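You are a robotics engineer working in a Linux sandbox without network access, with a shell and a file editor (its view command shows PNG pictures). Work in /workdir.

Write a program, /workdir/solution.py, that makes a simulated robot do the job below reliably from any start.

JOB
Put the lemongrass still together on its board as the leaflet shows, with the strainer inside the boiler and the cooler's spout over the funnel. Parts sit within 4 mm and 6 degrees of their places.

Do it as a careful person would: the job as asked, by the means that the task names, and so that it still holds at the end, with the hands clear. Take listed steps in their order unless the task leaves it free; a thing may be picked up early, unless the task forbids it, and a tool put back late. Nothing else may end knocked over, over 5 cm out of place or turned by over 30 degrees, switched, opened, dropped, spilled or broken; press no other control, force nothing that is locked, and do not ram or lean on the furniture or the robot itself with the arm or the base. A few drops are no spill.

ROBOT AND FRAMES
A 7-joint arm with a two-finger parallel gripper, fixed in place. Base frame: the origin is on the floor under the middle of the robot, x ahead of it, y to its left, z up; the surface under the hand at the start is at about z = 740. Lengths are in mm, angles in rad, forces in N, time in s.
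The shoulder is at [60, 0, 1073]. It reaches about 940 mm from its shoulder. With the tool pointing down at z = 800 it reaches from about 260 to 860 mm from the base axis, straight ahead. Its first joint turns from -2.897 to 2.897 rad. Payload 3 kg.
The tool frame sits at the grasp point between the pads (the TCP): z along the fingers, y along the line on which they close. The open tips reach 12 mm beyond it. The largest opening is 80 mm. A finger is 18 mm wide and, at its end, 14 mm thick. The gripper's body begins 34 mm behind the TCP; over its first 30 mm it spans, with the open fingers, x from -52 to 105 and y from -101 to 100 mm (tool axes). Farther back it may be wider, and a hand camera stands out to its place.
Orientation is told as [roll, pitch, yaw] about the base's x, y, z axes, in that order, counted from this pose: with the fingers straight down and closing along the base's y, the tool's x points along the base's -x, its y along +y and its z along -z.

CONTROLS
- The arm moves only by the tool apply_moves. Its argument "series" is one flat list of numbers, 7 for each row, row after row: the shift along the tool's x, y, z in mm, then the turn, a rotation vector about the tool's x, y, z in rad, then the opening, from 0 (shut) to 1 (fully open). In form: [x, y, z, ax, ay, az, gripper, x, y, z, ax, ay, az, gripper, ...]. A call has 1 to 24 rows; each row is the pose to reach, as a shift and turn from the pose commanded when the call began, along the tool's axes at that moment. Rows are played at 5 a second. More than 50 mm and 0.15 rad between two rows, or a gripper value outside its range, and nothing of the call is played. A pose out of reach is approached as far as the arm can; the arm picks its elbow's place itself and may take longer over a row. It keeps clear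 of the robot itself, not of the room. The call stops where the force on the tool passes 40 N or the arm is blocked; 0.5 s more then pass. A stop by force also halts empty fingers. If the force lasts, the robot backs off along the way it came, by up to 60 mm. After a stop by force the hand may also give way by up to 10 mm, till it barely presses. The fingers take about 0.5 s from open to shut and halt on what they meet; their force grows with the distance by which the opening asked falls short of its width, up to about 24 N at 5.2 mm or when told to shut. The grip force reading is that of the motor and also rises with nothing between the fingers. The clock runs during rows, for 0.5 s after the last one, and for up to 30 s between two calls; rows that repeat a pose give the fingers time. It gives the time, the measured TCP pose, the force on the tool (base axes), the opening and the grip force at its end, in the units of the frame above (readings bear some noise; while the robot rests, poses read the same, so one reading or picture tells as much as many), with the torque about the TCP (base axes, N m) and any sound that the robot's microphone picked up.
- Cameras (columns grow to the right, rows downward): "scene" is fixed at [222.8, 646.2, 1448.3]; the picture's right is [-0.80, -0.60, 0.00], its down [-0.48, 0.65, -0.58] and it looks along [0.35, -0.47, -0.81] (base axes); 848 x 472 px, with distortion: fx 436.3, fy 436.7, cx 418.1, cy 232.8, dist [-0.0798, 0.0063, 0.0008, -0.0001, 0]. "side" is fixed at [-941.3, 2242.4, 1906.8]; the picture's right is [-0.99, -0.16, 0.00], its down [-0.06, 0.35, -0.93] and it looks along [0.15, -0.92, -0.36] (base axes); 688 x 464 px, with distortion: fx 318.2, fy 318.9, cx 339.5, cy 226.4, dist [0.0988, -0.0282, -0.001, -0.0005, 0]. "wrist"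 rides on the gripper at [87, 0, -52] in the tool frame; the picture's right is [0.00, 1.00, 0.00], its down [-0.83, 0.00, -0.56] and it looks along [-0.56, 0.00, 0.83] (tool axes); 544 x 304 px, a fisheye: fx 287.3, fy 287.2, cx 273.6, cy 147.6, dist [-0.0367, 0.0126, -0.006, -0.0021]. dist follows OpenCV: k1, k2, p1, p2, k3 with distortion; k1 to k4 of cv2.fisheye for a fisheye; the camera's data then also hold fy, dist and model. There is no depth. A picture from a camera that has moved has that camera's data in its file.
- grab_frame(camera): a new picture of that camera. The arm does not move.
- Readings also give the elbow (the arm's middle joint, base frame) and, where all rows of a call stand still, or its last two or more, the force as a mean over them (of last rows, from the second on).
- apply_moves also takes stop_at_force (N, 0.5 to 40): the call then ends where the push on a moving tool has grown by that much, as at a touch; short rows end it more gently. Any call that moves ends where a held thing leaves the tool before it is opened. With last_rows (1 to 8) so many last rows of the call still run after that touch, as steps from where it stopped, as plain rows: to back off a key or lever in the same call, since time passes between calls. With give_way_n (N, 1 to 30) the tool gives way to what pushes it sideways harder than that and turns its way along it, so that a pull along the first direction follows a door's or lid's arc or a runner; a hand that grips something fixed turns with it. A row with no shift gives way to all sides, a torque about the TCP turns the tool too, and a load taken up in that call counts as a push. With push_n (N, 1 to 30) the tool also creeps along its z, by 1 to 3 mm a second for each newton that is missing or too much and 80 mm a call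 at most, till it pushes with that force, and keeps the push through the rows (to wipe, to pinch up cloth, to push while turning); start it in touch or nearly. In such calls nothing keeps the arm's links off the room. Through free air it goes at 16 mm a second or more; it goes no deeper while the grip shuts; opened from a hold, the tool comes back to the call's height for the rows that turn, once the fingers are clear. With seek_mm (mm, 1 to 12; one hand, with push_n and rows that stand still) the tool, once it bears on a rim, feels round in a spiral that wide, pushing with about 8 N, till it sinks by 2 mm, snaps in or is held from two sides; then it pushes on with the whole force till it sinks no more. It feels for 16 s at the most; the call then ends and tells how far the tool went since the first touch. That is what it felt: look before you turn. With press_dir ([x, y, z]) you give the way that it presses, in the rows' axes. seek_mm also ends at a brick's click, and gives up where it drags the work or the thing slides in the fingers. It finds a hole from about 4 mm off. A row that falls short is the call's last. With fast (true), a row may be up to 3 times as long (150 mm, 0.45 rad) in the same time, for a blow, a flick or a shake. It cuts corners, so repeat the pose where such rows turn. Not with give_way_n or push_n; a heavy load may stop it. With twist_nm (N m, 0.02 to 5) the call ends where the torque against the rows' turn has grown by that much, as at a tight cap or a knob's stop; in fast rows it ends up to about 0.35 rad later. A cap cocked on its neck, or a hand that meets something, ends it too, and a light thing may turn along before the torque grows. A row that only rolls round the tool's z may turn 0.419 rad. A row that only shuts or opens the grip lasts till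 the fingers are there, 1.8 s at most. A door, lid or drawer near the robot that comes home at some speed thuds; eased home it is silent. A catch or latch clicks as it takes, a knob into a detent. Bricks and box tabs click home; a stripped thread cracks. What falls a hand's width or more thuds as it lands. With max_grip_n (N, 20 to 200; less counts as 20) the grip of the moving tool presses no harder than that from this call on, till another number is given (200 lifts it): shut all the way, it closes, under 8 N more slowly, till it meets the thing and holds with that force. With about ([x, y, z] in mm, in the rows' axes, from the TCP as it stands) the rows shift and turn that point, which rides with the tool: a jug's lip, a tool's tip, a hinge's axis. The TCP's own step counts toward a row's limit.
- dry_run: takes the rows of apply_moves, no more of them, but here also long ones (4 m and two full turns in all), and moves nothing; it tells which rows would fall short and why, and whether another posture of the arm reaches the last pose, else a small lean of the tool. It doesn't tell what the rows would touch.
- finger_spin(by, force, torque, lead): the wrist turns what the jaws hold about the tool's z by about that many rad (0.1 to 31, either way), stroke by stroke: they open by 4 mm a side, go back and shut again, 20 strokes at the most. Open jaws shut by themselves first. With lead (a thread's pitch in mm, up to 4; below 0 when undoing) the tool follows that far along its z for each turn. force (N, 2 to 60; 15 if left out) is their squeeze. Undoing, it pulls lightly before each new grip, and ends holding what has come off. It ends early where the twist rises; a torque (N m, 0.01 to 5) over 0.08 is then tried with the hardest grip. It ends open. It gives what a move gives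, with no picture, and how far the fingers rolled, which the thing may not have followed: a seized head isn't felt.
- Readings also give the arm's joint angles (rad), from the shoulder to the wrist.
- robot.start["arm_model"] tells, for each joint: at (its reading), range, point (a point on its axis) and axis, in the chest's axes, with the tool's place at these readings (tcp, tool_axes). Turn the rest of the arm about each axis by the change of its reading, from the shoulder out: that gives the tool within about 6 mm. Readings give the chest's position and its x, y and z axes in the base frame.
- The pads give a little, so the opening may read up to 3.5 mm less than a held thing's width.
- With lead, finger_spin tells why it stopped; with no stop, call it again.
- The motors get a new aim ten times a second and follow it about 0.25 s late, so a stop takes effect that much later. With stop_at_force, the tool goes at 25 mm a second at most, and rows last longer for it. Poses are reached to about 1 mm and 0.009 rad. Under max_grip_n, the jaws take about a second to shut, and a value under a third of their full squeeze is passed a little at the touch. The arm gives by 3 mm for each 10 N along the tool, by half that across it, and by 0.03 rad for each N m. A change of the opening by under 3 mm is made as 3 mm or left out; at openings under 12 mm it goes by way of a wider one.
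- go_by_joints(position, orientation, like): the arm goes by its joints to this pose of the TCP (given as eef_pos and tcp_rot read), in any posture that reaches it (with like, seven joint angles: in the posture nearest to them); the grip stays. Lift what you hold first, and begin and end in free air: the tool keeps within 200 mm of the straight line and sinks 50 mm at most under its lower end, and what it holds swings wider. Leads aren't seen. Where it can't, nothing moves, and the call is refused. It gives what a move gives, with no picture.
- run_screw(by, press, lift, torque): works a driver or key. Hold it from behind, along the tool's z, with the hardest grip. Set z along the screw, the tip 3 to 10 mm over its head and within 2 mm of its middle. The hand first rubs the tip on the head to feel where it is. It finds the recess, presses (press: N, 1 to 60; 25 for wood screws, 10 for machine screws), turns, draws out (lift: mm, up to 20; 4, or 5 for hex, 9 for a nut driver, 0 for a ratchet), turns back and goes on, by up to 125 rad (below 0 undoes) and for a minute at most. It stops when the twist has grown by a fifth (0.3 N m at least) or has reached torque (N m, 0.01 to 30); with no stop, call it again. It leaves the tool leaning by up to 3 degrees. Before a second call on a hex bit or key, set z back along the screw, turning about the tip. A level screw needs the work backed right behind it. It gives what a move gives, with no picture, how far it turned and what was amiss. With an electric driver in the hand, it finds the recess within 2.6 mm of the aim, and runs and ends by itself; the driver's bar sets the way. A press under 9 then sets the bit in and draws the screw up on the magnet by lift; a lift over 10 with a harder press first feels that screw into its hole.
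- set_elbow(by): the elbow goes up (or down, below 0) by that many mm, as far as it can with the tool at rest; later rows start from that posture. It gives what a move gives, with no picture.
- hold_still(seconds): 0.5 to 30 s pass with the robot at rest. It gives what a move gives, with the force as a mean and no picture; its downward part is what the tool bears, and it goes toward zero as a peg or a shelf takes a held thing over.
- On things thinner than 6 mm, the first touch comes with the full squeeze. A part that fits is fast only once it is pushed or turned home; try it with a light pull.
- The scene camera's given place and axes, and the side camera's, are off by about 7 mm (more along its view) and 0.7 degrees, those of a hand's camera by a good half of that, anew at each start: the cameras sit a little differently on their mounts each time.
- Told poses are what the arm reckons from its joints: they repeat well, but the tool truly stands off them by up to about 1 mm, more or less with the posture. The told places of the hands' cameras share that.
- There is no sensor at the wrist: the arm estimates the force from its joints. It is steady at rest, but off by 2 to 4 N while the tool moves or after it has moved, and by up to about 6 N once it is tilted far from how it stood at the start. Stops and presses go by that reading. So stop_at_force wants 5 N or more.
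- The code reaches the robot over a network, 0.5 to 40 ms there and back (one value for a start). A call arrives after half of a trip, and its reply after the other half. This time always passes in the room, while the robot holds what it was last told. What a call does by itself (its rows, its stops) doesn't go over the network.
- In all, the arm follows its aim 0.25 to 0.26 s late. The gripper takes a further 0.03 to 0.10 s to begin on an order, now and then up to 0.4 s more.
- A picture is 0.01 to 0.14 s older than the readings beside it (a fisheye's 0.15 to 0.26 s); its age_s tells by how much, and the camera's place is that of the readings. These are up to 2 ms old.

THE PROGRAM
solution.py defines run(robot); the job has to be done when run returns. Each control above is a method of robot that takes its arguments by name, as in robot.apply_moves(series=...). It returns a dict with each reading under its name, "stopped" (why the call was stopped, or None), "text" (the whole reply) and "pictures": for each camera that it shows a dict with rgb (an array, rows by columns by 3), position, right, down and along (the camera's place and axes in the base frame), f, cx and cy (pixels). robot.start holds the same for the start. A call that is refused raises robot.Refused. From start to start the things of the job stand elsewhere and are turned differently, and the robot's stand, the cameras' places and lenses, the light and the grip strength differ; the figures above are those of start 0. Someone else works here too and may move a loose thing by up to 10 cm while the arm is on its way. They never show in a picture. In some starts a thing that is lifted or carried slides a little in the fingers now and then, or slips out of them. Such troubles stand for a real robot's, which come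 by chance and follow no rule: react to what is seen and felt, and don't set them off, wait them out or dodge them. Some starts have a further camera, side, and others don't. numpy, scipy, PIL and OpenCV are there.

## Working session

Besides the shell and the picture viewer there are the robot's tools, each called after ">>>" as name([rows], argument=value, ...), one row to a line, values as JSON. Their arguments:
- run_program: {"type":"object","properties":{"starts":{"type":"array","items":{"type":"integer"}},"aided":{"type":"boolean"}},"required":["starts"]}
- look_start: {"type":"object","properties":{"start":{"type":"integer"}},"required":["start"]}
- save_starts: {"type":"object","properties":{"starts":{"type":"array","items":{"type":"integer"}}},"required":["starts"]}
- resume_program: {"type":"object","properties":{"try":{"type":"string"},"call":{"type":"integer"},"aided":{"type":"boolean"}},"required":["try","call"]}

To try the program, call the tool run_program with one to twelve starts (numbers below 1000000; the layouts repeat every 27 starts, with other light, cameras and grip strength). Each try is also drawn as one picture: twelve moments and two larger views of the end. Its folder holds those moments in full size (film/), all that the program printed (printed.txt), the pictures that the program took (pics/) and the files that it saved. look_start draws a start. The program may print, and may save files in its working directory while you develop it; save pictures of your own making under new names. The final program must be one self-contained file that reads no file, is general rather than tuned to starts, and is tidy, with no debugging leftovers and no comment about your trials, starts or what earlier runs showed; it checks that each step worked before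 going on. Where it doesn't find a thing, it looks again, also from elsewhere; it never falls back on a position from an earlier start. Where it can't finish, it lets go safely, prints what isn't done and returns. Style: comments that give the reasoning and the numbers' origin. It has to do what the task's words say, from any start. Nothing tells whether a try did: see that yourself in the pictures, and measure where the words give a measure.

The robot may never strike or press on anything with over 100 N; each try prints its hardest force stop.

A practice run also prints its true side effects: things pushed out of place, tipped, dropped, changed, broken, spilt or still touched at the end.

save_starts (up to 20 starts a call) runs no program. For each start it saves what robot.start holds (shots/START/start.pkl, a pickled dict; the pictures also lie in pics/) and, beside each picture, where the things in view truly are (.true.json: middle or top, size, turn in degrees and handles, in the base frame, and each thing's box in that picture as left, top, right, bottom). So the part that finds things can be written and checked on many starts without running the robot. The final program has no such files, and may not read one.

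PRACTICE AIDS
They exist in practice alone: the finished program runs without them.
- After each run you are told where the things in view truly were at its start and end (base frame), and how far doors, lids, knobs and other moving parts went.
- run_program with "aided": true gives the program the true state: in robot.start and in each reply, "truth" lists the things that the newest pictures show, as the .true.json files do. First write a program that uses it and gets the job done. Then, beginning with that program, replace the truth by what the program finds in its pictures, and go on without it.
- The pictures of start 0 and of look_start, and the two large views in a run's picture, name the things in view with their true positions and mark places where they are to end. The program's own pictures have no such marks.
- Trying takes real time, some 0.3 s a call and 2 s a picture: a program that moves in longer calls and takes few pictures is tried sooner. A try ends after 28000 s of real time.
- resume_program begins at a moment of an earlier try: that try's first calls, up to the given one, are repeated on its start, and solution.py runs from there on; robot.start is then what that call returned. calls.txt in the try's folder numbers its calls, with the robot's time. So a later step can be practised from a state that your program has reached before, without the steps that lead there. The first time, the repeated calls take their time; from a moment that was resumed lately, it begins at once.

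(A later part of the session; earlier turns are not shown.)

```bash
cd /workdir && cat src/80_job.py
```

```text
# ----------------------------------------------------------------------------
# The job.
# ----------------------------------------------------------------------------

HARD = 8.0       # a grip that costs more is worth an extra move to avoid
PATIENCE = 30    # moves and searches without a further part in place; taking the still apart and rebuilding it needs 20
SEATED = 2.5     # mm; the height at which a part bears is known to about 1 mm
# Where to try next when a part lands on a rim: the narrowest clearances are about 1.5 mm a side.
RETRIES = [(0, 0), (0, 0)] + [(r * np.cos(a), r * np.sin(a)) for r in (1.8, 3.5) for a in np.radians([0, 180, 60, 240, 120, 300])]


class Job(Scene):
    def __init__(self, robot):
        super().__init__(robot)
        self.moves = collections.Counter()   # how often each part was taken
        self.pushes = collections.Counter()  # and how often it was pushed
        self.failed = []                     # tool poses at which something went wrong
        self.grip = self.origin = None       # how the held part was taken, and its pose then
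        self.trail = []                      # the tool's poses on its way since

    def approach(self, name, grip):
        """Bring the open fingers round a part, looking twice on the way; False if it isn't there."""
        for back, span in (STANDOFF * 3 / 4, 8), (STANDOFF / 4, 4):
            view = self.look()
            if not self.locate(name, [view], span):
                return False
            self.notice([view])
            if self.lost:
                return False
            self.follow([straight(self.arm.tool, backed(self.at[name] @ grip.tool, back))])
        tool = self.at[name] @ grip.tool
        return self.arm.creep_to(tool, 4, 10) or apart(self.arm.tool, tool)[0] < 2.5

    def take(self, name, grip):
        arm, standoff = self.arm, backed(grip.place @ grip.tool, STANDOFF)
        self.at[name] = grip.place
        self.travel(standoff, grip.opening)
        if self.approach(name, grip):
            arm.shut_on(grip.width)
        if arm.opening or not grip.width - 5 < arm.width < grip.width + 2:
            if not self.lost:
                self.failed.append(grip.place @ grip.tool)
                self.lose(name)
            arm.set_fingers(grip.opening)
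            arm.slide_to(standoff, stride=10)
            raise Trouble(f"the {name} could not be taken: things are not where they were")
        # The fingers have drawn the part to their middle.
        band = min((band.frame for band in PARTS[name].holds if band.width == grip.width),
                   key=lambda frame: apart(self.at[name] @ frame, arm.tool)[0])
        aside = carry(inverse(arm.tool) @ self.at[name], band[:3, 3])[1]
        self.origin = shifted(self.at.pop(name), -aside * arm.tool[:3, 1])
        self.portrait = Portrait(self.look(), SHAPES[name], self.origin)
        self.held, self.grip, self.in_hand = name, grip, inverse(arm.tool) @ self.origin
        self.done.discard(name)
        self.faint.discard(name)
        self.moves[name] += 1
        self.trail = [shifted(arm.tool, UP * LIFT)]
        self.follow([straight(arm.tool, self.trail[0])])
        self.watch()

    def watch(self):
        """Take a picture, and make sure that the held part is still well in the fingers."""
        if self.dropped():
            raise Trouble(f"the {self.held} left the fingers")
        view = self.look()
        self.check_hand(view)
        if apart(inverse(self.in_hand), self.grip.tool)[0] > 10:  # the pads are 20 mm long
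            raise Trouble(f"the {self.held} has slid to the fingers' tips")
        return view

    def bring(self, goals, rise):
        """Carry the held part to above the goal that suits its grip best; returns that goal and a picture."""
        for _ in range(3):
            grip = inverse(self.in_hand)
            cost = strain(goals, grip, self.grip.opening, rise, self.obstacles(), self.failed)
            if not np.isfinite(cost.min()):
                raise Trouble(f"the {self.held} cannot be put down as it is held")
            goal = goals[np.argmin(cost + 0.4 * apart(goals @ grip, self.arm.tool)[1])]
            legs = self.way_to(shifted(goal, UP * rise) @ grip)
            self.trail += [tool for leg in legs for tool in leg]
            # An empty board may have been pushed aside meanwhile, so the first part goes ready for a touch.
            self.follow(legs, **({} if self.done else {"stop_at_force": 12}))
            view = self.watch()
            if misfit(self.held, self.arm.tool @ self.in_hand, goal)[1] < 0.08:
                return goal, view
        raise Trouble(f"the {self.held} keeps swinging in the fingers")

    def dropped(self):
        return "left the tool" in (self.arm.stopped or "") or self.arm.width < max(self.grip.width - 7, 1)

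    def shed(self):
        """Give up a part that has slipped.  The fingers may have caught a thinner piece of it; then it is set down."""
        arm, things = self.arm, self.obstacles()
        tools = shifted(arm.tool, np.outer(np.arange(0, -400, -3), UP))
        landing = np.argmax(riding_gaps(tools @ self.in_hand, skin_balls(self.held), things) < -2)
        self.lost[self.held], self.held = tools[landing] @ self.in_hand, None
        arm.set_fingers(0)
        if arm.width > 1.5:
            tight = np.minimum(arm_gaps(tools, things), riding_gaps(tools, finger_balls(self.grip.opening), things)) < 2
            arm.creep_to(tools[min(landing, max(np.argmax(tight) - 1, 0))], 2, 6)
            arm.set_fingers(self.grip.opening)
            arm.slide_to(tools[0], stride=10)

    def lower(self, goal):
        """Lower the held part towards a goal until it bears; returns how far above the goal that was."""
        arm, tool = self.arm, goal @ inverse(self.in_hand)
        self.follow([straight(arm.tool, shifted(tool, UP * max(arm.tool[2, 3] - tool[2, 3], 6)))])
        if arm.creep_to(shifted(tool, UP * 5), 2.5, 6):
            arm.creep_to(shifted(tool, -UP * 12), 1, 6)
        if self.dropped():
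            raise Trouble(f"the {self.held} left the fingers")
        if arm.tool[2, 3] - tool[2, 3] > SEATED:  # it may only have slid in the fingers
            self.check_hand(self.look())
        return (arm.tool @ self.in_hand)[2, 3] - goal[2, 3]

    def release(self, place, least=GONE):
        """Let go and look whether the part has stayed; one on the table is looked at again before it is taken."""
        name, self.held = self.held, None
        self.at[name] = place
        self.arm.set_fingers(self.grip.opening)
        self.follow([straight(self.arm.tool, backed(self.arm.tool, STANDOFF / 4))])
        self.follow([straight(self.arm.tool, backed(self.arm.tool, STANDOFF * 3 / 4))])
        if not self.locate(name, [self.look()], 4, least) or apart(self.at[name], place)[0] > 3:
            self.lose(name)
            raise Trouble(f"the {name} did not stay where it was put")

    def aim(self, name):
        """A part's seat, drawn towards its place on the board so that small errors don't add up along a stack."""
        seat, ideal = seat_of(name, self.at), {"board": self.at["board"]}
        for other in PARTS:
            ideal[other] = seat_of(other, ideal)
        play = 0.0 if name in ("pipe", "thermometer") else 1.0
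        return shifted(seat, np.clip((ideal[name] - seat)[:3, 3] / 2, -play, play) * (1, 1, 0))

    def put_in(self):
        name, rise = self.held, PARTS[self.held].rise
        goal, view = self.bring(spun(name, seat_of(name, self.at)), rise)
        for count, offset in enumerate(RETRIES):
            if count < 2:
                if count:
                    view = self.look()
                # The held part may hide most of a seat, so one that can't be made out gets a try all the same.
                seen = [self.locate(support, [view], 5, GONE if self.done else SEEN) for support in supports(name)]
                if not any(seen) and (count or not self.done):
                    raise Trouble(f"the {name}'s seat is not where it was")
            seat = self.aim(name)
            goal = pose(seat[:3, 3] + (*offset, 0), (goal if is_round(name) else seat)[:3, :3])
            short = self.lower(goal)
            if short < -SEATED - 1:
                break  # it went past its seat, so it is not held as it was thought to be
            if short < min(PARTS[name].rim / 2, 10):  # a deep seat leaves room for a slide that was not seen
                self.release(goal, SEEN)
                return self.done.add(name)
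            self.follow([straight(self.arm.tool, shifted(self.arm.tool, UP * 8))])
        raise Trouble(f"the {name} does not go in")

    def put_down(self, goals):
        goal, _ = self.bring(goals, ROOM)
        if self.lower(goal) > 2 * SEATED:
            raise Trouble(f"something is in the way under the {self.held}")
        self.release(goal)

    def put_back(self):
        """Return the held part to where it came from, by the way that has just proved clear."""
        self.failed += [self.arm.tool, self.origin @ inverse(self.in_hand)]
        distances, angles = apart(np.array(self.trail), self.arm.tool)
        self.trail = self.trail[:np.argmin(distances + 100 * angles) + 1]
        self.follow([np.array([self.arm.tool, *self.trail[::-1]])])
        self.check_hand(self.look())
        level = carry(self.origin, SHAPES[self.held].skin)[:, 2].min()
        place = resting(self.held, self.trail[0] @ self.in_hand, level)
        self.lower(place)
        self.release(place)

    def free_hand(self):
        return self.shed() if self.dropped() else self.put_back()

    def finished_still(self):
        at = dict(self.at)
        for name in PARTS:
            at[name] = at[name] if name in self.done else seat_of(name, at)
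        return at

    def awkwardness(self, name, spots):
        """How badly spots on the table suit a part: out of easy reach, near its edge, or near a thing or the finished still."""
        taken = [(other, place) for at in (self.at, self.finished_still()) for other, place in at.items()
                 if other != name]
        skins = np.vstack([carry(place, SHAPES[other].skin[::6])[:, :2] for other, place in taken])
        free = np.array([np.linalg.norm(skins - spot[:2], axis=1).min() for spot in spots]) - SHAPES[name].radius
        return (abs(np.linalg.norm(spots[:, :2], axis=1) - 560) / 100
                + 8 * np.exp(-free / 50) + 8 * np.exp(-self.inland(spots) / 50))

    def spare_places(self, name, attitudes=np.eye(3)[None]):
        """Poses for a part on three free spots of the table."""
        lines = [np.arange(-h, h, 25) for h in self.half]
        spots = carry(self.table, np.stack(np.meshgrid(*lines, [0]), -1).reshape(-1, 3))
        cost = self.awkwardness(name, spots) + np.linalg.norm(spots - self.at[name][:3, 3], axis=1) / 300
        chosen = []
        for spot in spots[np.argsort(cost)]:
            if len(chosen) < 3 and all(np.linalg.norm(spot - other) > 90 for other in chosen):
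                chosen.append(spot)
        places = pose(np.array(chosen))[:, None] @ SPINS
        places = places[:, :, None] @ pose(axes=attitudes) @ pose(-SHAPES[name].middle)
        return resting(name, places.reshape(-1, 4, 4), TABLE)

    def plan(self, name, goals, spare=9.0, without=(), for_seat=False):
        places = spun(name, self.at[name])
        return best_grip(name, places, goals, self.obstacles(name, *without), self.failed, spare, for_seat)

    def plan_aside(self, name):
        goals = self.spare_places(name)
        return self.plan(name, goals), goals

    def set_aside(self, name, grip, goals):
        if grip is NO_GRIP:
            raise Trouble(f"the {name} cannot be reached")
        self.take(name, grip)
        self.put_down(goals)

    def fetch_early(self, todo):
        """Bring forward a part that the growing still would put out of reach; True if one was moved."""
        still = self.finished_still()
        for turn, name in enumerate(todo):
            at = {**self.others(name), **{other: still[other] for other in todo[:turn]}}
            later = [(SHAPES[other], at[other]) for other in at] + self.bounds()
            places = spun(name, self.at[name])
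            if turn and self.moves[name] < 4 and best_grip(name, places, spun(name, still[name]), later, for_seat=True).cost > HARD:
                goals = self.as_it_lies(name)
                grip = self.plan(name, goals)
                if grip.cost + 2 < best_grip(name, places, goals, later, self.failed).cost:
                    self.take(name, grip)
                    self.put_down(goals)
                    return True
        return False

    def as_it_lies(self, name):
        """Poses on free spots with the lean that a part has now."""
        tilt = lean(self.at[name])
        return self.spare_places(name, about(1, np.array([tilt, -tilt])) if is_round(name) else self.at[name][None, :3, :3])

    def detours(self, name):
        """Sets of poses in which a part may be put down on the way, and the cost of what then remains to be done."""
        tilt, standing = lean(self.at[name]), self.spare_places(name)
        yield standing, 3 if tilt > 0.1 else 1 + 2 * self.moves[name]
        if tilt > 0.1:  # it may be easier to stand it up from another spot, or turned another way
            after = best_grip(name, self.as_it_lies(name), standing, self.obstacles(name), self.failed)
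            if after is not NO_GRIP:
                yield after.place[None], after.cost + 4
        if tilt > 2:  # the hand cannot turn it over in one go
            yield self.spare_places(name, about(1, np.radians([90, -90]))), 7

    def install(self, name):
        """Put a part in, or take a step towards that: stand it up, or clear the way to it."""
        if not is_round(name) or lean(self.at[name]) > 0.01:
            self.study(name)
        for spare in (9.0, 4.0):
            grip = self.plan(name, spun(name, seat_of(name, self.at)), spare, for_seat=True)
            cost, places = grip.cost, None
            for spots, rest in self.detours(name) if cost > HARD else ():
                aside = self.plan(name, spots, spare) if rest < cost else NO_GRIP
                if aside.cost + rest < cost:
                    grip, cost, places = aside, aside.cost + rest, spots
            if grip is not NO_GRIP:
                self.take(name, grip)
                return self.put_in() if places is None else self.put_down(places)
        self.clear_way(name)

    def clear_way(self, name):
        """Get at a part that cannot be taken: move its neighbours, push it clear, or take the still down far enough."""
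        loose = sorted(set(PARTS) - self.done - {name}, key=lambda other: apart(self.at[other], self.at[name])[0])[:4]
        built = [other for other in reversed(PARTS) if other in self.done]
        places = np.vstack([self.spare_places(name), self.as_it_lies(name)])
        for gone in [[other] for other in loose] + [loose]:
            if self.plan(name, places, 4.0, gone) is not NO_GRIP:
                for other in gone:
                    grip, spots = self.plan_aside(other)
                    if grip is not NO_GRIP and self.moves[other] < 3:
                        return self.set_aside(other, grip, spots)
        if self.pushes[name] < 2:
            self.nudge(name)
        for count in range(1, len(built) + 1):
            if self.plan(name, places, 4.0, built[:count]) is not NO_GRIP:
                for other in built[:count]:
                    self.set_aside(other, *self.plan_aside(other))
                places = np.vstack([self.spare_places(name), self.as_it_lies(name)])
                return self.set_aside(name, self.plan(name, places, 4.0), places)
        self.nudge(name)
        self.lose(name)  # if nothing else, a closer look may show that it lies otherwise
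        raise Trouble(f"the {name} cannot be reached")

    def nudge(self, name):
        """Sweep a part towards open table with the shut fingers, if there is room; it then has to be sought."""
        place, things = self.at[name], self.obstacles(name)
        middle = carry(place, filling(name).mean(0))
        level = carry(place, SHAPES[name].skin)[:, 2].min()
        strokes = [stroke for way in SPINS[:, :3, 0] if (stroke := self.stroke(name, middle, level, way, things))]
        if not strokes:
            return
        _, start, end = min(strokes, key=lambda stroke: stroke[0])
        self.pushes[name] += 1
        self.lose(name)
        self.travel(backed(start, STANDOFF), 0.0)
        if self.arm.creep_to(start, 4, 8):
            self.arm.creep_to(end, 3, 8)
        self.arm.slide_to(backed(self.arm.tool, STANDOFF), stride=10)
        raise Trouble(f"the {name} had to be pushed clear")

    def stroke(self, name, middle, level, way, things):
        """The cost and the end poses of the best push of a part in one direction; None if there is none."""
        place, fingers = self.at[name], finger_balls(0)
        shifts = np.outer(np.arange(0, 101, 10), way)
        room = riding_gaps(shifted(place, shifts + 3 * UP), skin_balls(name), self.things(name))
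        shifts = shifts[np.minimum.accumulate(room) > min(room[0], 3) - 1]
        offsets = carry(place, SHAPES[name].skin) - middle
        behind = (offsets @ -way)[abs(offsets @ np.cross(UP, way)) < 15].max() + 22  # the tips are 18 by 28 mm
        pitch, yaw = (a.ravel() for a in np.meshgrid(np.radians([0, 15, -15, 30, 45]), np.radians(np.arange(0, 360, 15))))
        axes = tool_axes(0 * pitch, pitch, yaw)
        starts = pose(middle - behind * way - 8 * axes[:, :, 2], axes)
        starts[:, 2, 3] = level + 4 - (axes[:, 2] @ fingers[:, :3].T).min(1)
        cost, best = stretch(starts, 0), (np.inf,)
        for tools in starts, backed(starts, STANDOFF / 3), backed(starts, STANDOFF):
            among = things + [(SHAPES[name], place)]
            cost[np.minimum(arm_gaps(tools, among) - 3, riding_gaps(tools, fingers, among)) < 2] = np.inf
        gains = self.awkwardness(name, middle + shifts) - self.awkwardness(name, middle[None])
        for shift, gain in zip(shifts[1:], gains[1:]):
            ends = shifted(starts, shift + 10 * way)
            for tools in ends, backed(ends, STANDOFF / 2):
                fair = np.isfinite(cost)
                tight = np.minimum(arm_gaps(tools[fair], things) - 3, riding_gaps(tools[fair], fingers, things)) < 2
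                cost[fair] += np.where(tight | (posture(tools[fair]).spare < 0), np.inf, 0)
            k = cost.argmin()
            total = gain + cost[k] / 4
            if np.linalg.norm(shift) > 25 and total < best[0]:
                best = total, starts[k], ends[k]
        return best if np.isfinite(best[0]) else None

    def seated(self, name):
        """Whether a part is in its place; a fit to a few pictures is good to about 1.5 mm and 2 degrees."""
        if not all(other in self.at and (other in self.done or other == "board") for other in supports(name)):
            return False
        distance, angle = misfit(name, self.at[name], seat_of(name, self.at))
        # The thermometer stands on its tip: it is upright, or it leans on its socket's rim by 6 to 10 degrees.
        return distance < 3.8 and angle < np.radians(4.2 if name == "thermometer" else 5.5)

    def inspect(self):
        """Look at the still from all round; what is not in its place no longer counts as done."""
        top = max(self.at[name][2, 3] for name in self.done | {"board"})
        views = self.look_around(np.append(self.at["board"][:2, 3], (top + TABLE) / 2 + 20), 290, 5, list(self.at))
        before = self.at["board"]
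        if not self.locate("board", views, 12):
            self.lose("board")
            return views
        for name in self.done:
            self.at[name] = self.at["board"] @ inverse(before) @ self.at[name]
        sound = set()  # what carries a part that is unmoved is in its place too, however little of it shows
        for name in reversed(PARTS):
            if name in self.done and (name in sound or self.examine(name, views) and self.seated(name)):
                sound.update((name, *supports(name)))
        for name in PARTS:
            if name in self.done - sound and not self.seated(name):
                self.done.discard(name)
        return views

    def recover(self):
        """After trouble: free the hand, find what has gone, and see whether the still has suffered."""
        if self.held:
            self.free_hand()
        views = self.overview(0)
        self.notice(views)
        if self.done and "board" in self.at:
            views += self.inspect()
        while self.lost:
            name = min(self.lost, key=SEARCH_ORDER.index)
            last, fits = self.lost[name], name in PARTS and all(other in self.at for other in supports(name))
            self.seek(name, views, [last, seat_of(name, self.at)] if fits else [last])
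            if name == "board" and self.done:
                for part in self.done:
                    self.at[part] = self.at["board"] @ inverse(last) @ self.at[part]
                self.inspect()
        for name in PARTS:  # it may have fallen into its place
            if name not in self.done and self.seated(name):
                self.done.add(name)

    def uppermost(self, name):
        """The last of the parts that keep a part from going in or out, or None."""
        top = None
        while name in UNDER:
            name = UNDER[name]
            if apart(self.at[name], seat_of(name, self.at))[0] < 25:
                top = name
        return top

    def step(self):
        """Do the next thing that the leaflet asks for, or that has to come before it."""
        todo = [name for name in PARTS if name not in self.done]
        if top := self.uppermost(todo[0]):
            self.set_aside(top, *self.plan_aside(top))
        elif not self.fetch_early(todo):
            self.install(todo[0])

    def build(self):
        """Work until the still is seen to be whole, or until no more headway is made."""
        troubled, most, fruitless = False, 0, 0
        while fruitless < PATIENCE:
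            try:
                if not self.surveyed:
                    self.survey()
                elif troubled or self.lost:
                    self.recover()
                elif len(self.done) < len(PARTS):
                    self.step()
                else:
                    self.inspect()
                    if len(self.done) == len(PARTS) and not self.lost:
                        return True
                troubled = False
            except (Trouble, self.robot.Refused) as trouble:
                print(f"Looking again: {trouble}.")
                self.note(trouble)  # DEV
                troubled = True
            most, fruitless = max(most, len(self.done)), 0 if len(self.done) > most else fruitless + 1
        return False

    def withdraw(self):
        """Leave the hand empty and clear of everything."""
        try:
            if self.held:
                self.free_hand()
        except (Trouble, self.robot.Refused):
            if self.held:
                self.shed()
        try:
            self.stand_back()
        except (Trouble, self.robot.Refused) as trouble:
            print(f"The hand stays where it is: {trouble}.")


def run(robot):
    job = Job(robot)
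    finished = job.build()
    job.withdraw()
    missing = [name for name in PARTS if name not in job.done]
    if finished:
        print("The still is put together.")
    else:
        print("Not done: " + (", ".join(missing) + " not in place." if missing else "the last check of the still."))
```

View /workdir/runs/035_start100/film.png

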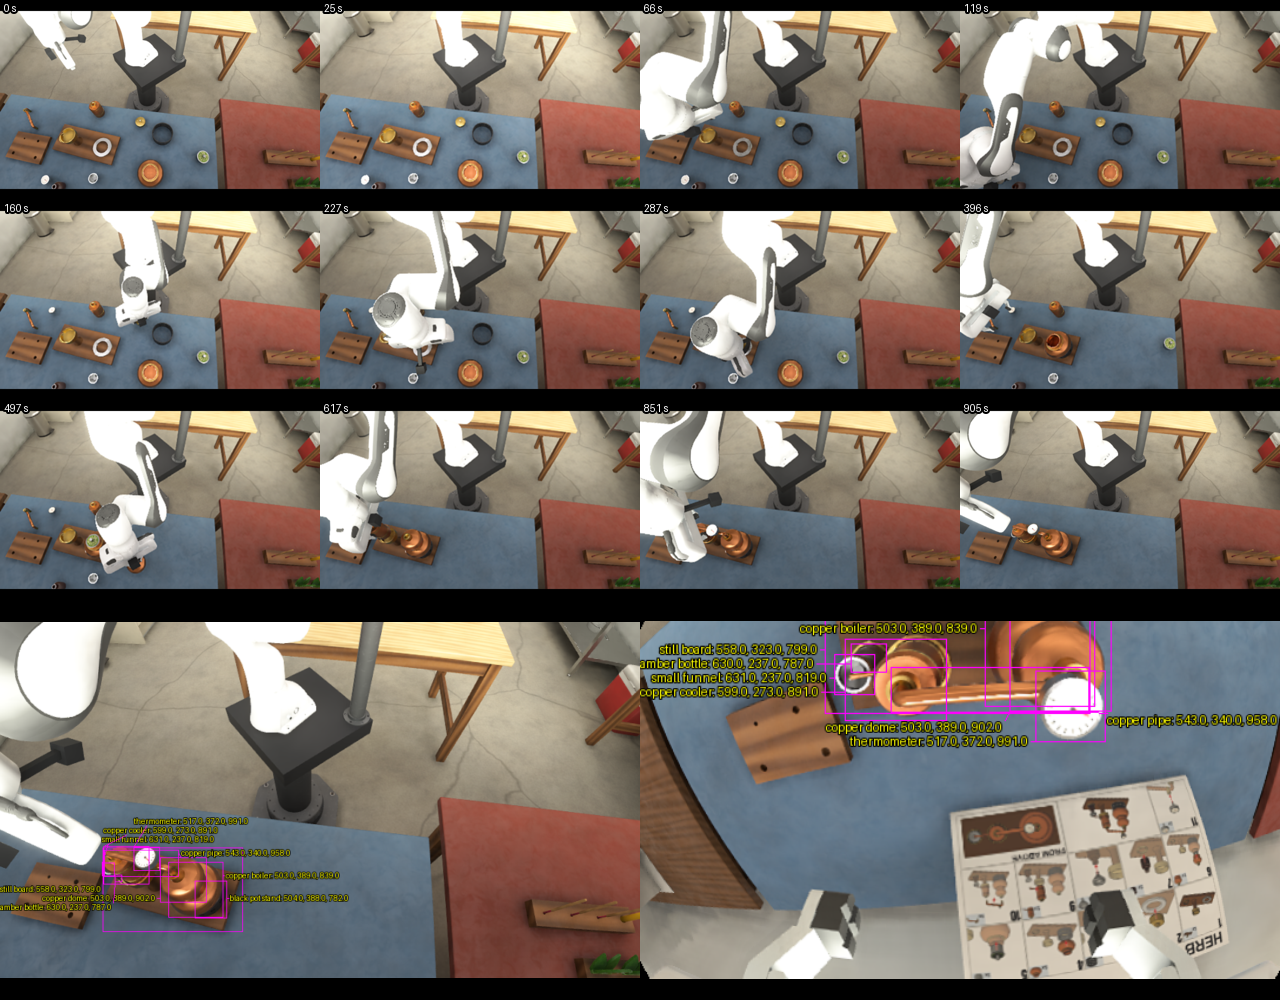

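```bash
cd /workdir && cp solution.py dev/solution_035.py && cat src/70_scene.py src/60_plan.py
```

```text
# ----------------------------------------------------------------------------
# What is where: looking, and moving about among things.
# ----------------------------------------------------------------------------

TALLEST = 120.0  # nothing but the leaflet and the still stands higher above the table
NEIGHBOUR = Shape(Slab((600, 800, 2 * TALLEST), pose((400, 0, 0))))  # other people's things, from 100 mm past a table's end
# The large things first, so that a small shape is not fitted into one of them.
SEARCH_ORDER = ("board", "leaflet", "block", "boiler", "dome", "stand", "cooler", "strainer", "lamp", "bottle",
                "funnel", "thermometer", "pipe")


class Trouble(Exception):
    """A step did not work as planned."""


class Scene:
    def __init__(self, robot):
        self.robot, self.arm = robot, Arm(robot)
        self.mount, self.gain = np.eye(4), 1.0
        self.at = {}       # poses of the things that are found and not in the hand
        self.lost = {}     # where those were last that have to be sought
        self.done = set()  # the parts that are in their places
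        self.faint = set()  # things that seemed gone and were not: they show poorly where they are
        self.tried = collections.defaultdict(list)  # spots where a thing was sought and not clearly found
        self.held = self.in_hand = self.portrait = None
        self.blue = self.table = self.half = None
        self.surveyed = False

    def others(self, *without):
        return {name: place for name, place in self.at.items() if name not in without}

    def things(self, *without):
        return [(SHAPES[name], place) for name, place in self.others(*without).items()]

    def bounds(self):
        """The table's top, raised over all that is not found yet, the wall behind it, and the tables beside it."""
        unknown = len(self.at) + bool(self.held) < len(SHAPES)
        found = [(Beyond, pose((0, 0, TABLE + TALLEST * unknown)))]
        if self.table is not None:
            found.append((Beyond, self.table @ pose((0, self.half[1], 0), about(0, np.pi / 2))))
            found += [(NEIGHBOUR, self.table @ half @ pose((self.half[0], 0, 0))) for half in HALF_TURNS]
        return found

    def obstacles(self, *without):
        """What to keep clear of; a lost thing may still be about where it was."""
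        return self.things(*without) + [(SHAPES[name], place) for name, place in self.lost.items()] + self.bounds()

    def inland(self, points):
        """How far points are from the table's edge."""
        return (self.half - abs(carry(inverse(self.table), points)[..., :2])).min(-1)

    def look(self):
        picture = self.robot.grab_frame(camera="wrist")["pictures"]["wrist"]
        load = [(SHAPES[self.held], self.arm.tool @ self.in_hand)] if self.held else []
        return View(picture, self.arm.tool, self.arm.width, self.mount, self.gain, load)

    def riders(self):
        """The fingers and what they hold, as balls in the tool's frame."""
        if not self.held:
            return finger_balls(max(self.arm.opening, self.arm.width))
        skin = carry(self.in_hand, skin_balls(self.held)[:, :3])
        return np.vstack([finger_balls(self.arm.width), np.column_stack([skin, np.zeros(len(skin))])])

    def risk(self, path):
        """What a fall of the held part would cost: more from high up, and far more near the table's edge."""
        middles = (path @ self.in_hand @ pose(SHAPES[self.held].middle))[:, :3, 3]
        return (middles[:, 2] - TABLE) / 30 + 20 * np.exp(-self.inland(middles).clip(-40) / 40)

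    def way_to(self, tool):
        legs = route(self.arm.tool, tool, self.riders(), self.obstacles(), self.risk if self.held else None)
        if legs is None:
            raise Trouble("there is no clear way for the arm")
        return legs

    def follow(self, legs, **options):
        for leg in legs:
            if not self.arm.follow(leg, stride=20 if self.held else 28, **options):
                raise Trouble(f"the arm stopped short ({self.arm.stopped or 'out of reach'})")

    def stand_back(self):
        """Go to free air, above even the leaflet.  A wound-up arm gets there only by some of the ways."""
        x, y, _ = self.arm.tool[:3, 3] - SHOULDER
        radii = (400, 620) if self.arm.joints[1] < 0 else (620, 400)  # so that the upper arm keeps its lean
        for aside, radius in itertools.product((0, 0.5, -0.5), radii):
            try:
                return self.follow(self.way_to(outward(np.arctan2(y, x) + aside, radius, TABLE + 380)))
            except Trouble:
                if self.arm.stopped:
                    raise
        raise Trouble("the arm cannot get back to free air")

    def travel(self, tool, opening=80.0):
        """Go somewhere with the empty hand; wide open, the fingers are farthest out of the picture."""
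        if self.arm.wound_up() or riding_gaps(self.arm.tool[None], finger_balls(opening), self.obstacles())[0] < 10:
            self.stand_back()
        if self.arm.wound_up():
            self.arm.unwind()
        self.arm.opening = opening
        self.follow(self.way_to(tool))

    def viewpoints(self, target, distance, subject):
        """Tool poses with room, from which the camera looks at a point unhindered."""
        pitch, yaw = (a.ravel() for a in np.meshgrid(np.radians([0, 15, -15, 30]), np.radians(np.arange(0, 360, 20))))
        axes = tool_axes(0 * pitch, pitch, yaw)
        tools = pose(target - axes @ (distance * CAMERA_ALONG + CAMERA_AT), axes)
        things, eyes = self.obstacles(), (tools @ pose(CAMERA_AT))[:, :3, 3]
        sight = gaps(np.linspace(target + 30 * unit(eyes - target), eyes, 30, axis=1), 0.0, self.things(*subject))
        room = np.minimum(arm_gaps(tools, things), riding_gaps(tools, finger_balls(80), things))
        return tools[(posture(tools).spare > 0.1) & (room > ROOM + 5) & (sight > 3)]

    def look_around(self, target, distance, count, subject=()):
        """Pictures of a point from places as far apart as can be."""
        for farther in (1, 1.25, 1.6, 2):
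            tools = self.viewpoints(target, distance * farther, subject)
            if len(tools) >= 3 * count:
                break
        if not len(tools):
            raise Trouble("there is no place to look from")
        chosen = [np.argmin(apart(tools, self.arm.tool)[1])]
        while len(chosen) < min(count, len(tools)):
            chosen.append(np.argmax(np.min([np.minimum(apart(tools, tools[k])[1], 1.6) for k in chosen], axis=0)
                                    - 0.05 * apart(tools, tools[chosen[0]])[1]))
        views = []
        for tool in sorted(tools[chosen], key=lambda tool: -posture(tool[None]).roll[0]):
            self.travel(tool)
            views.append(self.look())
        return views

    def sweep(self, bearings, radius, height, pitch):
        """Pictures from high up along an arc round the shoulder."""
        views = []
        for bearing in bearings:
            self.travel(outward(bearing, radius, height, pitch))
            views.append(self.look())
        return views

    def overview(self, turn):
        """Pictures of the whole table, from other places at each turn."""
        corners = carry(self.table, np.array([[1, -0.4, 0], [-1, -0.4, 0]]) * np.append(self.half, 0)) - SHOULDER
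        bearings = np.linspace(*np.arctan2(corners[:, 1], corners[:, 0]), 5 + turn % 2)
        return self.sweep(bearings, (640, 500, 570)[turn % 3], TABLE + 350, (0.3, 0.2, 0.0)[turn % 3])

    def search_table(self, views, names, least=SURE, tumbled=False):
        space = Space(views, self.blue, self.table, self.half, TALLEST)
        for name in names:
            if name not in self.at:
                score, place = find(name, space, self.at, tumbled and name in PARTS)
                if score > (least if name in PARTS else min(least, SEEN)):
                    self.at[name] = settled(name, place, self.at)

    def calibrate(self, views):
        names = [name for name in self.at if name != "leaflet"]
        sightings = [[SHAPES[name], self.at[name], views, self.things(name), [5, 5, 0.3, 0, 0, 0.05 * (not is_round(name))]]
                     for name in names]
        calibrate(sightings, self.mount)
        self.at.update((name, sighting[1]) for name, sighting in zip(names, sightings))

    def find_camera(self, views):
        """Learn how the camera sits from pictures all round the board, which are returned.

        Till then even a true outline fits poorly, so what is found here is only used for this.
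        """
        self.at, self.mount[:], close = {}, np.eye(4), []
        self.search_table(views, ("board", "leaflet"), GONE)
        if len(self.at) == 2:
            close = self.look_around(carry(self.at["board"], (0, 0, 40)), 290, 4, ["board"])
            self.at["board"] = calibrate_roughly(SHAPES["board"], self.at["board"], close)
            self.calibrate(views + close)
            self.calibrate(views + close)
        self.at = {}
        return close

    def survey(self):
        """Find the table, then how the camera sits, then all things."""
        self.at, self.table, self.gain = {}, None, 1.0
        self.arm.slide_to(pose((*self.arm.tool[:2, 3], TABLE + 390), self.arm.tool[:3, :3]))
        views = self.sweep(np.radians(np.arange(85, -66, -30)), 370, TABLE + 390, 0.2)
        self.blue, self.gain = table_tints(views), gain_for(views)
        for view in views:
            view.gain = self.gain
        self.table, self.half = find_table(views, self.blue)
        for turn in range(3):
            views += self.overview(turn)
            self.table, self.half = find_table(views, self.blue)
            if "board" not in self.at:
                views += self.find_camera(views)
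            self.search_table(views, SEARCH_ORDER, tumbled=turn == 2)
            if len(self.at) < len(SHAPES) and {"block", "leaflet"} <= set(self.at):
                # Small parts hardly stand out against the block's wood.
                views += self.look_around(carry(self.at["block"], (0, 0, 20)), 280, 3, ["block"])
                self.search_table(views, SEARCH_ORDER)
            if len(self.at) == len(SHAPES):
                self.surveyed = True
                return self.calibrate(views)
        raise Trouble("not found: " + ", ".join(name for name in SHAPES if name not in self.at))

    def locate(self, name, views, span=8.0, least=SEEN):
        """Update where a thing rests; False if it is not near where it was."""
        shape, others, place = SHAPES[name], self.things(name), self.at[name]
        freedom = [1, 1, 0, 0, 0, 0 if is_round(name) and lean(place) < 0.01 else 0.02]
        moved, better = fit(shape, slide(shape, place, views, span, span / 8, others)[0], views, freedom, others)
        place, score = fit(shape, place, views, freedom, others)
        if better > max(score + BETTER, SEEN):
            place, score = moved, better
        self.score = score  # DEV
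        seen = score > (GONE if name in self.faint else least)
        if seen:
            self.at[name] = place
        return seen

    def score_in_place(self, name, views):
        return in_place(name, self.at[name], views, self.others(name), least=0.6)[0]

    def notice(self, views):
        """Count the loose things as lost that the views should show and don't."""
        for name in sorted(set(self.at) - self.done - self.faint - {"leaflet", "block"}):
            if self.score_in_place(name, views) < GONE:
                self.lose(name)

    def examine(self, name, views):
        """Update the pose of a part of the still, or count it as lost; True if it is seen in its place."""
        score, place = self.score_in_place(name, views), self.at[name]
        better, moved = confirm(name, place, views, self.others(name), True)
        if better > max(score + 1.5 * BETTER, SURE):  # it cannot have sunk into its seat
            score, self.at[name] = better, shifted(moved, UP * max(place[2, 3] - moved[2, 3], 0))
        self.score = score  # DEV
        if score < (GONE if name in self.faint else SEEN):
            self.lose(name)
        elif name == "cooler" and score > SEEN:
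            self.at[name] = twirl(SHAPES[name], self.at[name], views, self.things(name))
        return score > SEEN

    def study(self, name):
        """Look at a part from several sides and fit all of its pose, also which way round it is."""
        views = self.look_around(carry(self.at[name], SHAPES[name].middle), 210, 4, [name])
        score, place = max((confirm(name, guess, views, self.others(name), True)
                            for guess in (self.at[name], *lookalikes(name, self.at[name]))), key=lambda entry: entry[0])
        if name == "cooler":
            place = twirl(SHAPES[name], place, views, self.things(name))
            score, place = confirm(name, place, views, self.others(name), True)
            place = twirl(SHAPES[name], place, views, self.things(name))
        self.score = score  # DEV
        if score < SEEN:
            self.lose(name)
            raise Trouble(f"the {name} is not where it was")
        self.at[name] = settled(name, place, self.at)

    def lose(self, name):
        self.lost[name] = self.at.pop(name)
        self.done.discard(name)

    def seek(self, name, views, guesses):
        """Find a thing that was moved or has fallen: the whole table's views name a spot, a close look decides."""
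        shape, tried, best = SHAPES[name], self.tried[name], (0.0, None)
        for turn in range(1, 7):
            space = Space(views, self.blue, self.table, self.half, TALLEST)
            _, place = find(name, space, self.at, name in PARTS, guesses if turn == 1 else (), tried)
            if place is not None:
                tried.append(carry(place, shape.middle))
                close = self.look_around(tried[-1], 180 + 0.7 * shape.radius, 4)
                spot = pose((*tried[-1][:2], TABLE), self.table[:3, :3])
                space = Space(close, self.blue, spot, np.full(2, 60 + shape.radius), TALLEST)
                best = max(best, find(name, space, self.at, name in PARTS, askew(name, place)), key=lambda entry: entry[0])
                views = views + close
            self.score = best[0]  # DEV
            if best[0] > SURE:
                tried.clear()
            if best[0] > (SURE if turn < 3 else SEEN):
                self.at[name] = settled(name, best[1], self.at)
                unmoved = np.all(np.less(misfit(name, best[1], self.lost.pop(name)), (4, 0.15)))
                return (self.faint.add if unmoved else self.faint.discard)(name)
            views = views[-25:] + self.overview(turn)
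        raise Trouble(f"the {name} is nowhere to be seen")

    def check_hand(self, view):
        """Update how the held part sits: it can slide down between the pads, or swing about them."""
        tool, view.load = view.tool, []
        down = unit(tool[2, 1] * tool[:3, 1] - UP)
        axes = np.column_stack([down, tool[:3, 1], np.cross(down, tool[:3, 1])])

        def fitted(guess):
            return fit(self.portrait, guess, [view], [1, 0.3, 0.5, 0.01, 0.02, 0.01], axes=axes, reaches=(2, 1.5))

        place, best = fitted(tool @ self.in_hand)
        self.score = best  # DEV
        if best > SURE:
            self.in_hand = inverse(tool) @ place
        # A swing ends, at the latest, with the part's middle under the pads.
        sink, _, aside = (carry(place, self.portrait.middle) - tool[:3, 3]) @ axes
        swings = np.linspace(0, np.arctan2(aside, sink), 30)[1:] if abs(aside) > 12 else []
        # Each search: a swing, how far down its middle lies, its span and step, its axes, and the score that it needs.
        searches = [(0.0, 14, 16, 0.25, [0], SEEN), (0.0, 3, 12, 0.5, [0, 2], SURE)]  # the second for a hand that has turned
        searches += [(swing, 14, 16, 0.25, [0], SURE + BETTER) for swing in swings]
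        best += 1.5 * BETTER
        for swing, sunk, span, step, along, least in searches:
            guess = shifted(tool @ pose(axes=about(1, swing)) @ inverse(tool) @ place, sunk * down)
            moved, score = fitted(slide(self.portrait, guess, [view], span, step, axes=axes.T[along])[0])
            if score > max(best, least):
                self.in_hand, best = inverse(tool) @ moved, score
                self.score = best  # DEV
            if best > SURE + BETTER:
                break
        view.load = [(SHAPES[self.held], tool @ self.in_hand)]

# ----------------------------------------------------------------------------
# Choosing grips and ways.  Costs are plain numbers: about 3 is easy, 10 barely does.
# ----------------------------------------------------------------------------

SPINS = pose(axes=about(2, np.radians(np.arange(0, 360, 15))))
STANDOFF = 80.0  # from this far back the camera looks straight at what the fingers will take
LIFT = 25.0      # draws a stem out of the drilled block with room to spare
ROOM = 20.0      # kept round the hand and its load on their way
# Where on the pads (tool x, z) the middle of a hold may lie: the deeper, the farther a part can slide.
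PAD_SPOTS = [(0, -2), (0, 2.5), (0, 4.5), (0, 6.5), (0, 8), (-4, 2.5), (4, 2.5), (-4, 8), (4, 8)]

# cost: of taking and of leaving.  place: the part's pose.  tool: the tool's pose in the part's frame.
Grip = collections.namedtuple("Grip", "cost place tool width opening")
NO_GRIP = Grip(np.inf, None, None, 0, 0)


def backed(tools, distance):
    return tools @ pose((0, 0, -distance))


def spun(name, place):
    """A pose and those that are the same to a round part, one of them with its y axis level."""
    if not is_round(name):
        return place[None]
    bearing = np.arctan2(place[1, 2], place[0, 2]) if lean(place) > 0.01 else heading(place)
    return pose(place[:3, 3], about(2, bearing) @ about(1, lean(place))) @ SPINS


@functools.cache
def grips(name, spare):
    """For each hold, the tool's poses (in the part's frame) in which only the pads touch, and their costs."""
    found, part = [], [(SHAPES[name], np.eye(4))]
    leans = pose(axes=tool_axes(0, np.radians(np.arange(-140, 141, 10)), 0))
    spots = np.insert(np.array(PAD_SPOTS, float), 1, 0, axis=1)
    for frame, width, worse, exact in PARTS[name].holds:
        tools = frame @ SPINS[:1 if is_round(name) else None, None, None] @ leans[:, None] @ pose(-spots)
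        cost = np.broadcast_to(worse + (spots[:, 2] + 2 + abs(spots[:, 0])) / 5, tools.shape[:3])
        # The pads' flat ends some 4 mm behind the TCP; a band that lies across them there is rolled out.
        firm = np.broadcast_to((abs(leans[:, 2, 2, None]) > 0.8) | (spots[:, 2] > 0), cost.shape)
        tools, cost, opening = tools[firm], cost[firm], min(width + 2 * spare, 80)
        hand = np.vstack([finger_balls(opening), HAND_BALLS])
        for riders, back in (finger_balls(width + 6), 0), (hand, 0), (hand, 13), (hand, 30):
            clear = riding_gaps(backed(tools, back), riders, part) > 1.4
            tools, cost = tools[clear], cost[clear]
        found.append((tools, cost, width, opening, exact))
    return found


def stretch(tools, rise):
    """The cost of tool poses for the arm alone: infinite out of reach, and growing with the tool's lean."""
    flat = tools.reshape(-1, 4, 4)
    slant = np.pi - lean(flat)
    cost, fair = np.full(len(flat), np.inf), slant < 1.45
    spare = np.min([posture(station).spare for station in
                    (flat[fair], backed(flat[fair], STANDOFF), shifted(flat[fair], UP * rise))], axis=0)
    cost[fair] = np.where(spare < 0, np.inf, 2 * np.exp(-abs(spare) / 0.15) + 2 * slant[fair])
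    return cost.reshape(tools.shape[:-2])


def strain(places, grip, opening, rise, things, failed):
    """The cost of taking or leaving a part at poses; infinite where it won't do.

    The hand comes and goes along its own axis when empty, and straight up or down by `rise` when loaded.
    Poses like those in `failed` cost more, so that a second try differs from the first.
    """
    tools = places @ grip
    cost, fingers = stretch(tools, rise), finger_balls(opening)
    for distance, angle in (apart(tools, tool) for tool in failed):
        cost += 3 * np.exp(-(distance / 100) ** 2 - (angle / 0.4) ** 2)
    tight = np.zeros(cost.shape)
    for station in (tools, backed(tools, STANDOFF / 3), backed(tools, STANDOFF), shifted(tools, UP * rise)):
        alive = np.isfinite(cost + tight)
        body, tips = arm_gaps(station[alive], things), riding_gaps(station[alive], fingers, things)
        tight[alive] = np.maximum(tight[alive], np.where((body < 3) | (tips < 1), np.inf,
                                                         6 * np.exp(-abs(body) / 10) + 3 * np.exp(-abs(tips) / 4)))
    alive = np.isfinite(cost + tight)
    eyes = (tools @ pose(CAMERA_AT))[alive][:, :3, 3]
    feet = np.broadcast_to(places, tools.shape)[alive][:, :3, 3]
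    sight = gaps(np.linspace(eyes, feet, 20, axis=1)[:, :-2] + UP * rise, 0.0, things)
    tight[alive] += np.clip(1 - sight / 15, 0, 1.5) * 4  # the camera has to see where the part's foot goes
    return cost + tight


def best_grip(name, places, goals, things, failed=(), spare=9.0, for_seat=False):
    """The grip that suits best both for taking a part at one of some poses and for leaving it at one of some goals.

    spare: between each open finger and the part; 9 mm is more than a first look is ever off.
    """
    rise, best = PARTS[name].rise, NO_GRIP
    for tools, own, width, opening, exact in grips(name, spare):
        if for_seat and not exact:
            continue
        bound = own + np.min([stretch(place @ tools, LIFT) for place in places], axis=0)
        fair = np.isfinite(bound)
        bound[fair] += np.min([stretch(goal @ tools[fair], rise) for goal in goals], axis=0)
        order = np.argsort(bound)
        for batch in np.array_split(order, len(order) * (len(places) + len(goals)) // 200 + 1):
            batch = batch[bound[batch] < best.cost - 0.3]  # the easiest first, till none can beat the best
            if not len(batch):
                continue
            taking = strain(places, tools[batch, None], opening, LIFT, things, failed)
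            cost = own[batch] + taking.min(1)
            fair = cost < best.cost
            cost[fair] += strain(goals, tools[batch[fair], None], opening, rise, things, failed).min(1)
            k = cost.argmin()
            if cost[k] < best.cost:
                best = Grip(cost[k], places[taking[k].argmin()], tools[batch[k]], width, opening)
    return best


def route(start, end, riders, things, risk=None):
    """Legs of a way between two poses that keeps the arm and what rides with it clear; or None.

    With a load, `risk` tells what dropping it would cost along a path, and the way stays as low as it can.
    """
    def room(path, among=things):
        return np.minimum(arm_gaps(path, among), riding_gaps(path, riders, among))

    def effort(path):
        lengths, angles = apart(path[1:], path[:-1])
        return (np.maximum(lengths, 250 * angles) * (risk(path[1:]) if risk else 1)).sum()

    def harmless(leg):  # out of a tight spot, or into one, it gets no tighter
        rooms = [room(leg, [thing for thing in things if (thing[0] is Beyond) == flat]) for flat in (True, False)]
        spare = posture(leg).spare
        return all(clear.min() > min(clear[0], ROOM) - 4 for clear in rooms) and spare.min() > min(spare[0], 0) - 0.05

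    def over(ground):
        """The lowest path with room above a line of poses, climbing by 2 in 1 at the most."""
        along = np.append(0, np.cumsum(np.linalg.norm(np.diff(ground[:, :2, 3], axis=0), axis=1) + 1))
        path = ground.copy()
        for _ in range(40):
            path[:, 2, 3] = (path[:, 2, 3] - 2 * abs(along - along[:, None])).max(1)
            lack = ROOM - room(path)
            if lack.max() <= 0:
                return path if posture(path).spare.min() > -0.05 else None
            path[lack > 0, 2, 3] += np.minimum(lack[lack > 0] + 4, 40)
        return None

    @functools.cache
    def way_out(which, pull):
        """The leg from an end of the way to the roomiest pose beside it, from under what overhangs."""
        tool = (start, end)[which]
        shifts = np.vstack([SPINS[::2, :3, 0] + rise * UP for rise in (0, 0.5)]) * pull
        legs = [leg for beside in shifted(tool, shifts) if harmless(leg := straight(tool, beside, 12))] if pull else []
        return max(legs, default=tool[None], key=lambda leg: 20 * min(posture(leg).spare[-1], 0.5)
                   + room(shifted(leg[-1], np.outer((0, 40, 80, 120), UP))).min())

    for pulls in (0, 0), (60, 0), (0, 60), (60, 60), (150, 0), (0, 150), (150, 150):
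        first, last = way_out(0, pulls[0]), way_out(1, pulls[1])
        distance, angle = apart(first[-1], last[-1])
        middle = swung(first[-1], last[-1], int(distance / 15 + angle / 0.12) + 4)
        if risk:
            middle[1:-1, 2, 3] = TABLE + ROOM - (middle[1:-1, 2, :3] @ riders[:, :3].T).min(1)
        side = np.outer(np.sin(np.linspace(0, np.pi, len(middle))), unit(np.cross(UP, (last[-1] - first[-1])[:3, 3])))
        ways = []
        for bulge in (0, 60, -60, 130, -130, 210, -210):
            path = over(shifted(middle, bulge * side)) if abs(bulge) <= distance and (risk or not ways) else None
            if path is not None:
                up, down = straight(first[-1], path[0], 15), straight(last[-1], path[-1], 15)
                if harmless(up) and harmless(down):
                    ways.append([first, up, path, down[::-1], last[::-1]])
        if ways:
            legs = min(ways, key=lambda legs: effort(np.vstack(legs)))
            return [leg for leg in legs if max(apart(leg, leg[0])[0].max(), 50 * apart(leg[0], leg[-1])[1]) > 0.5]
    return None
```

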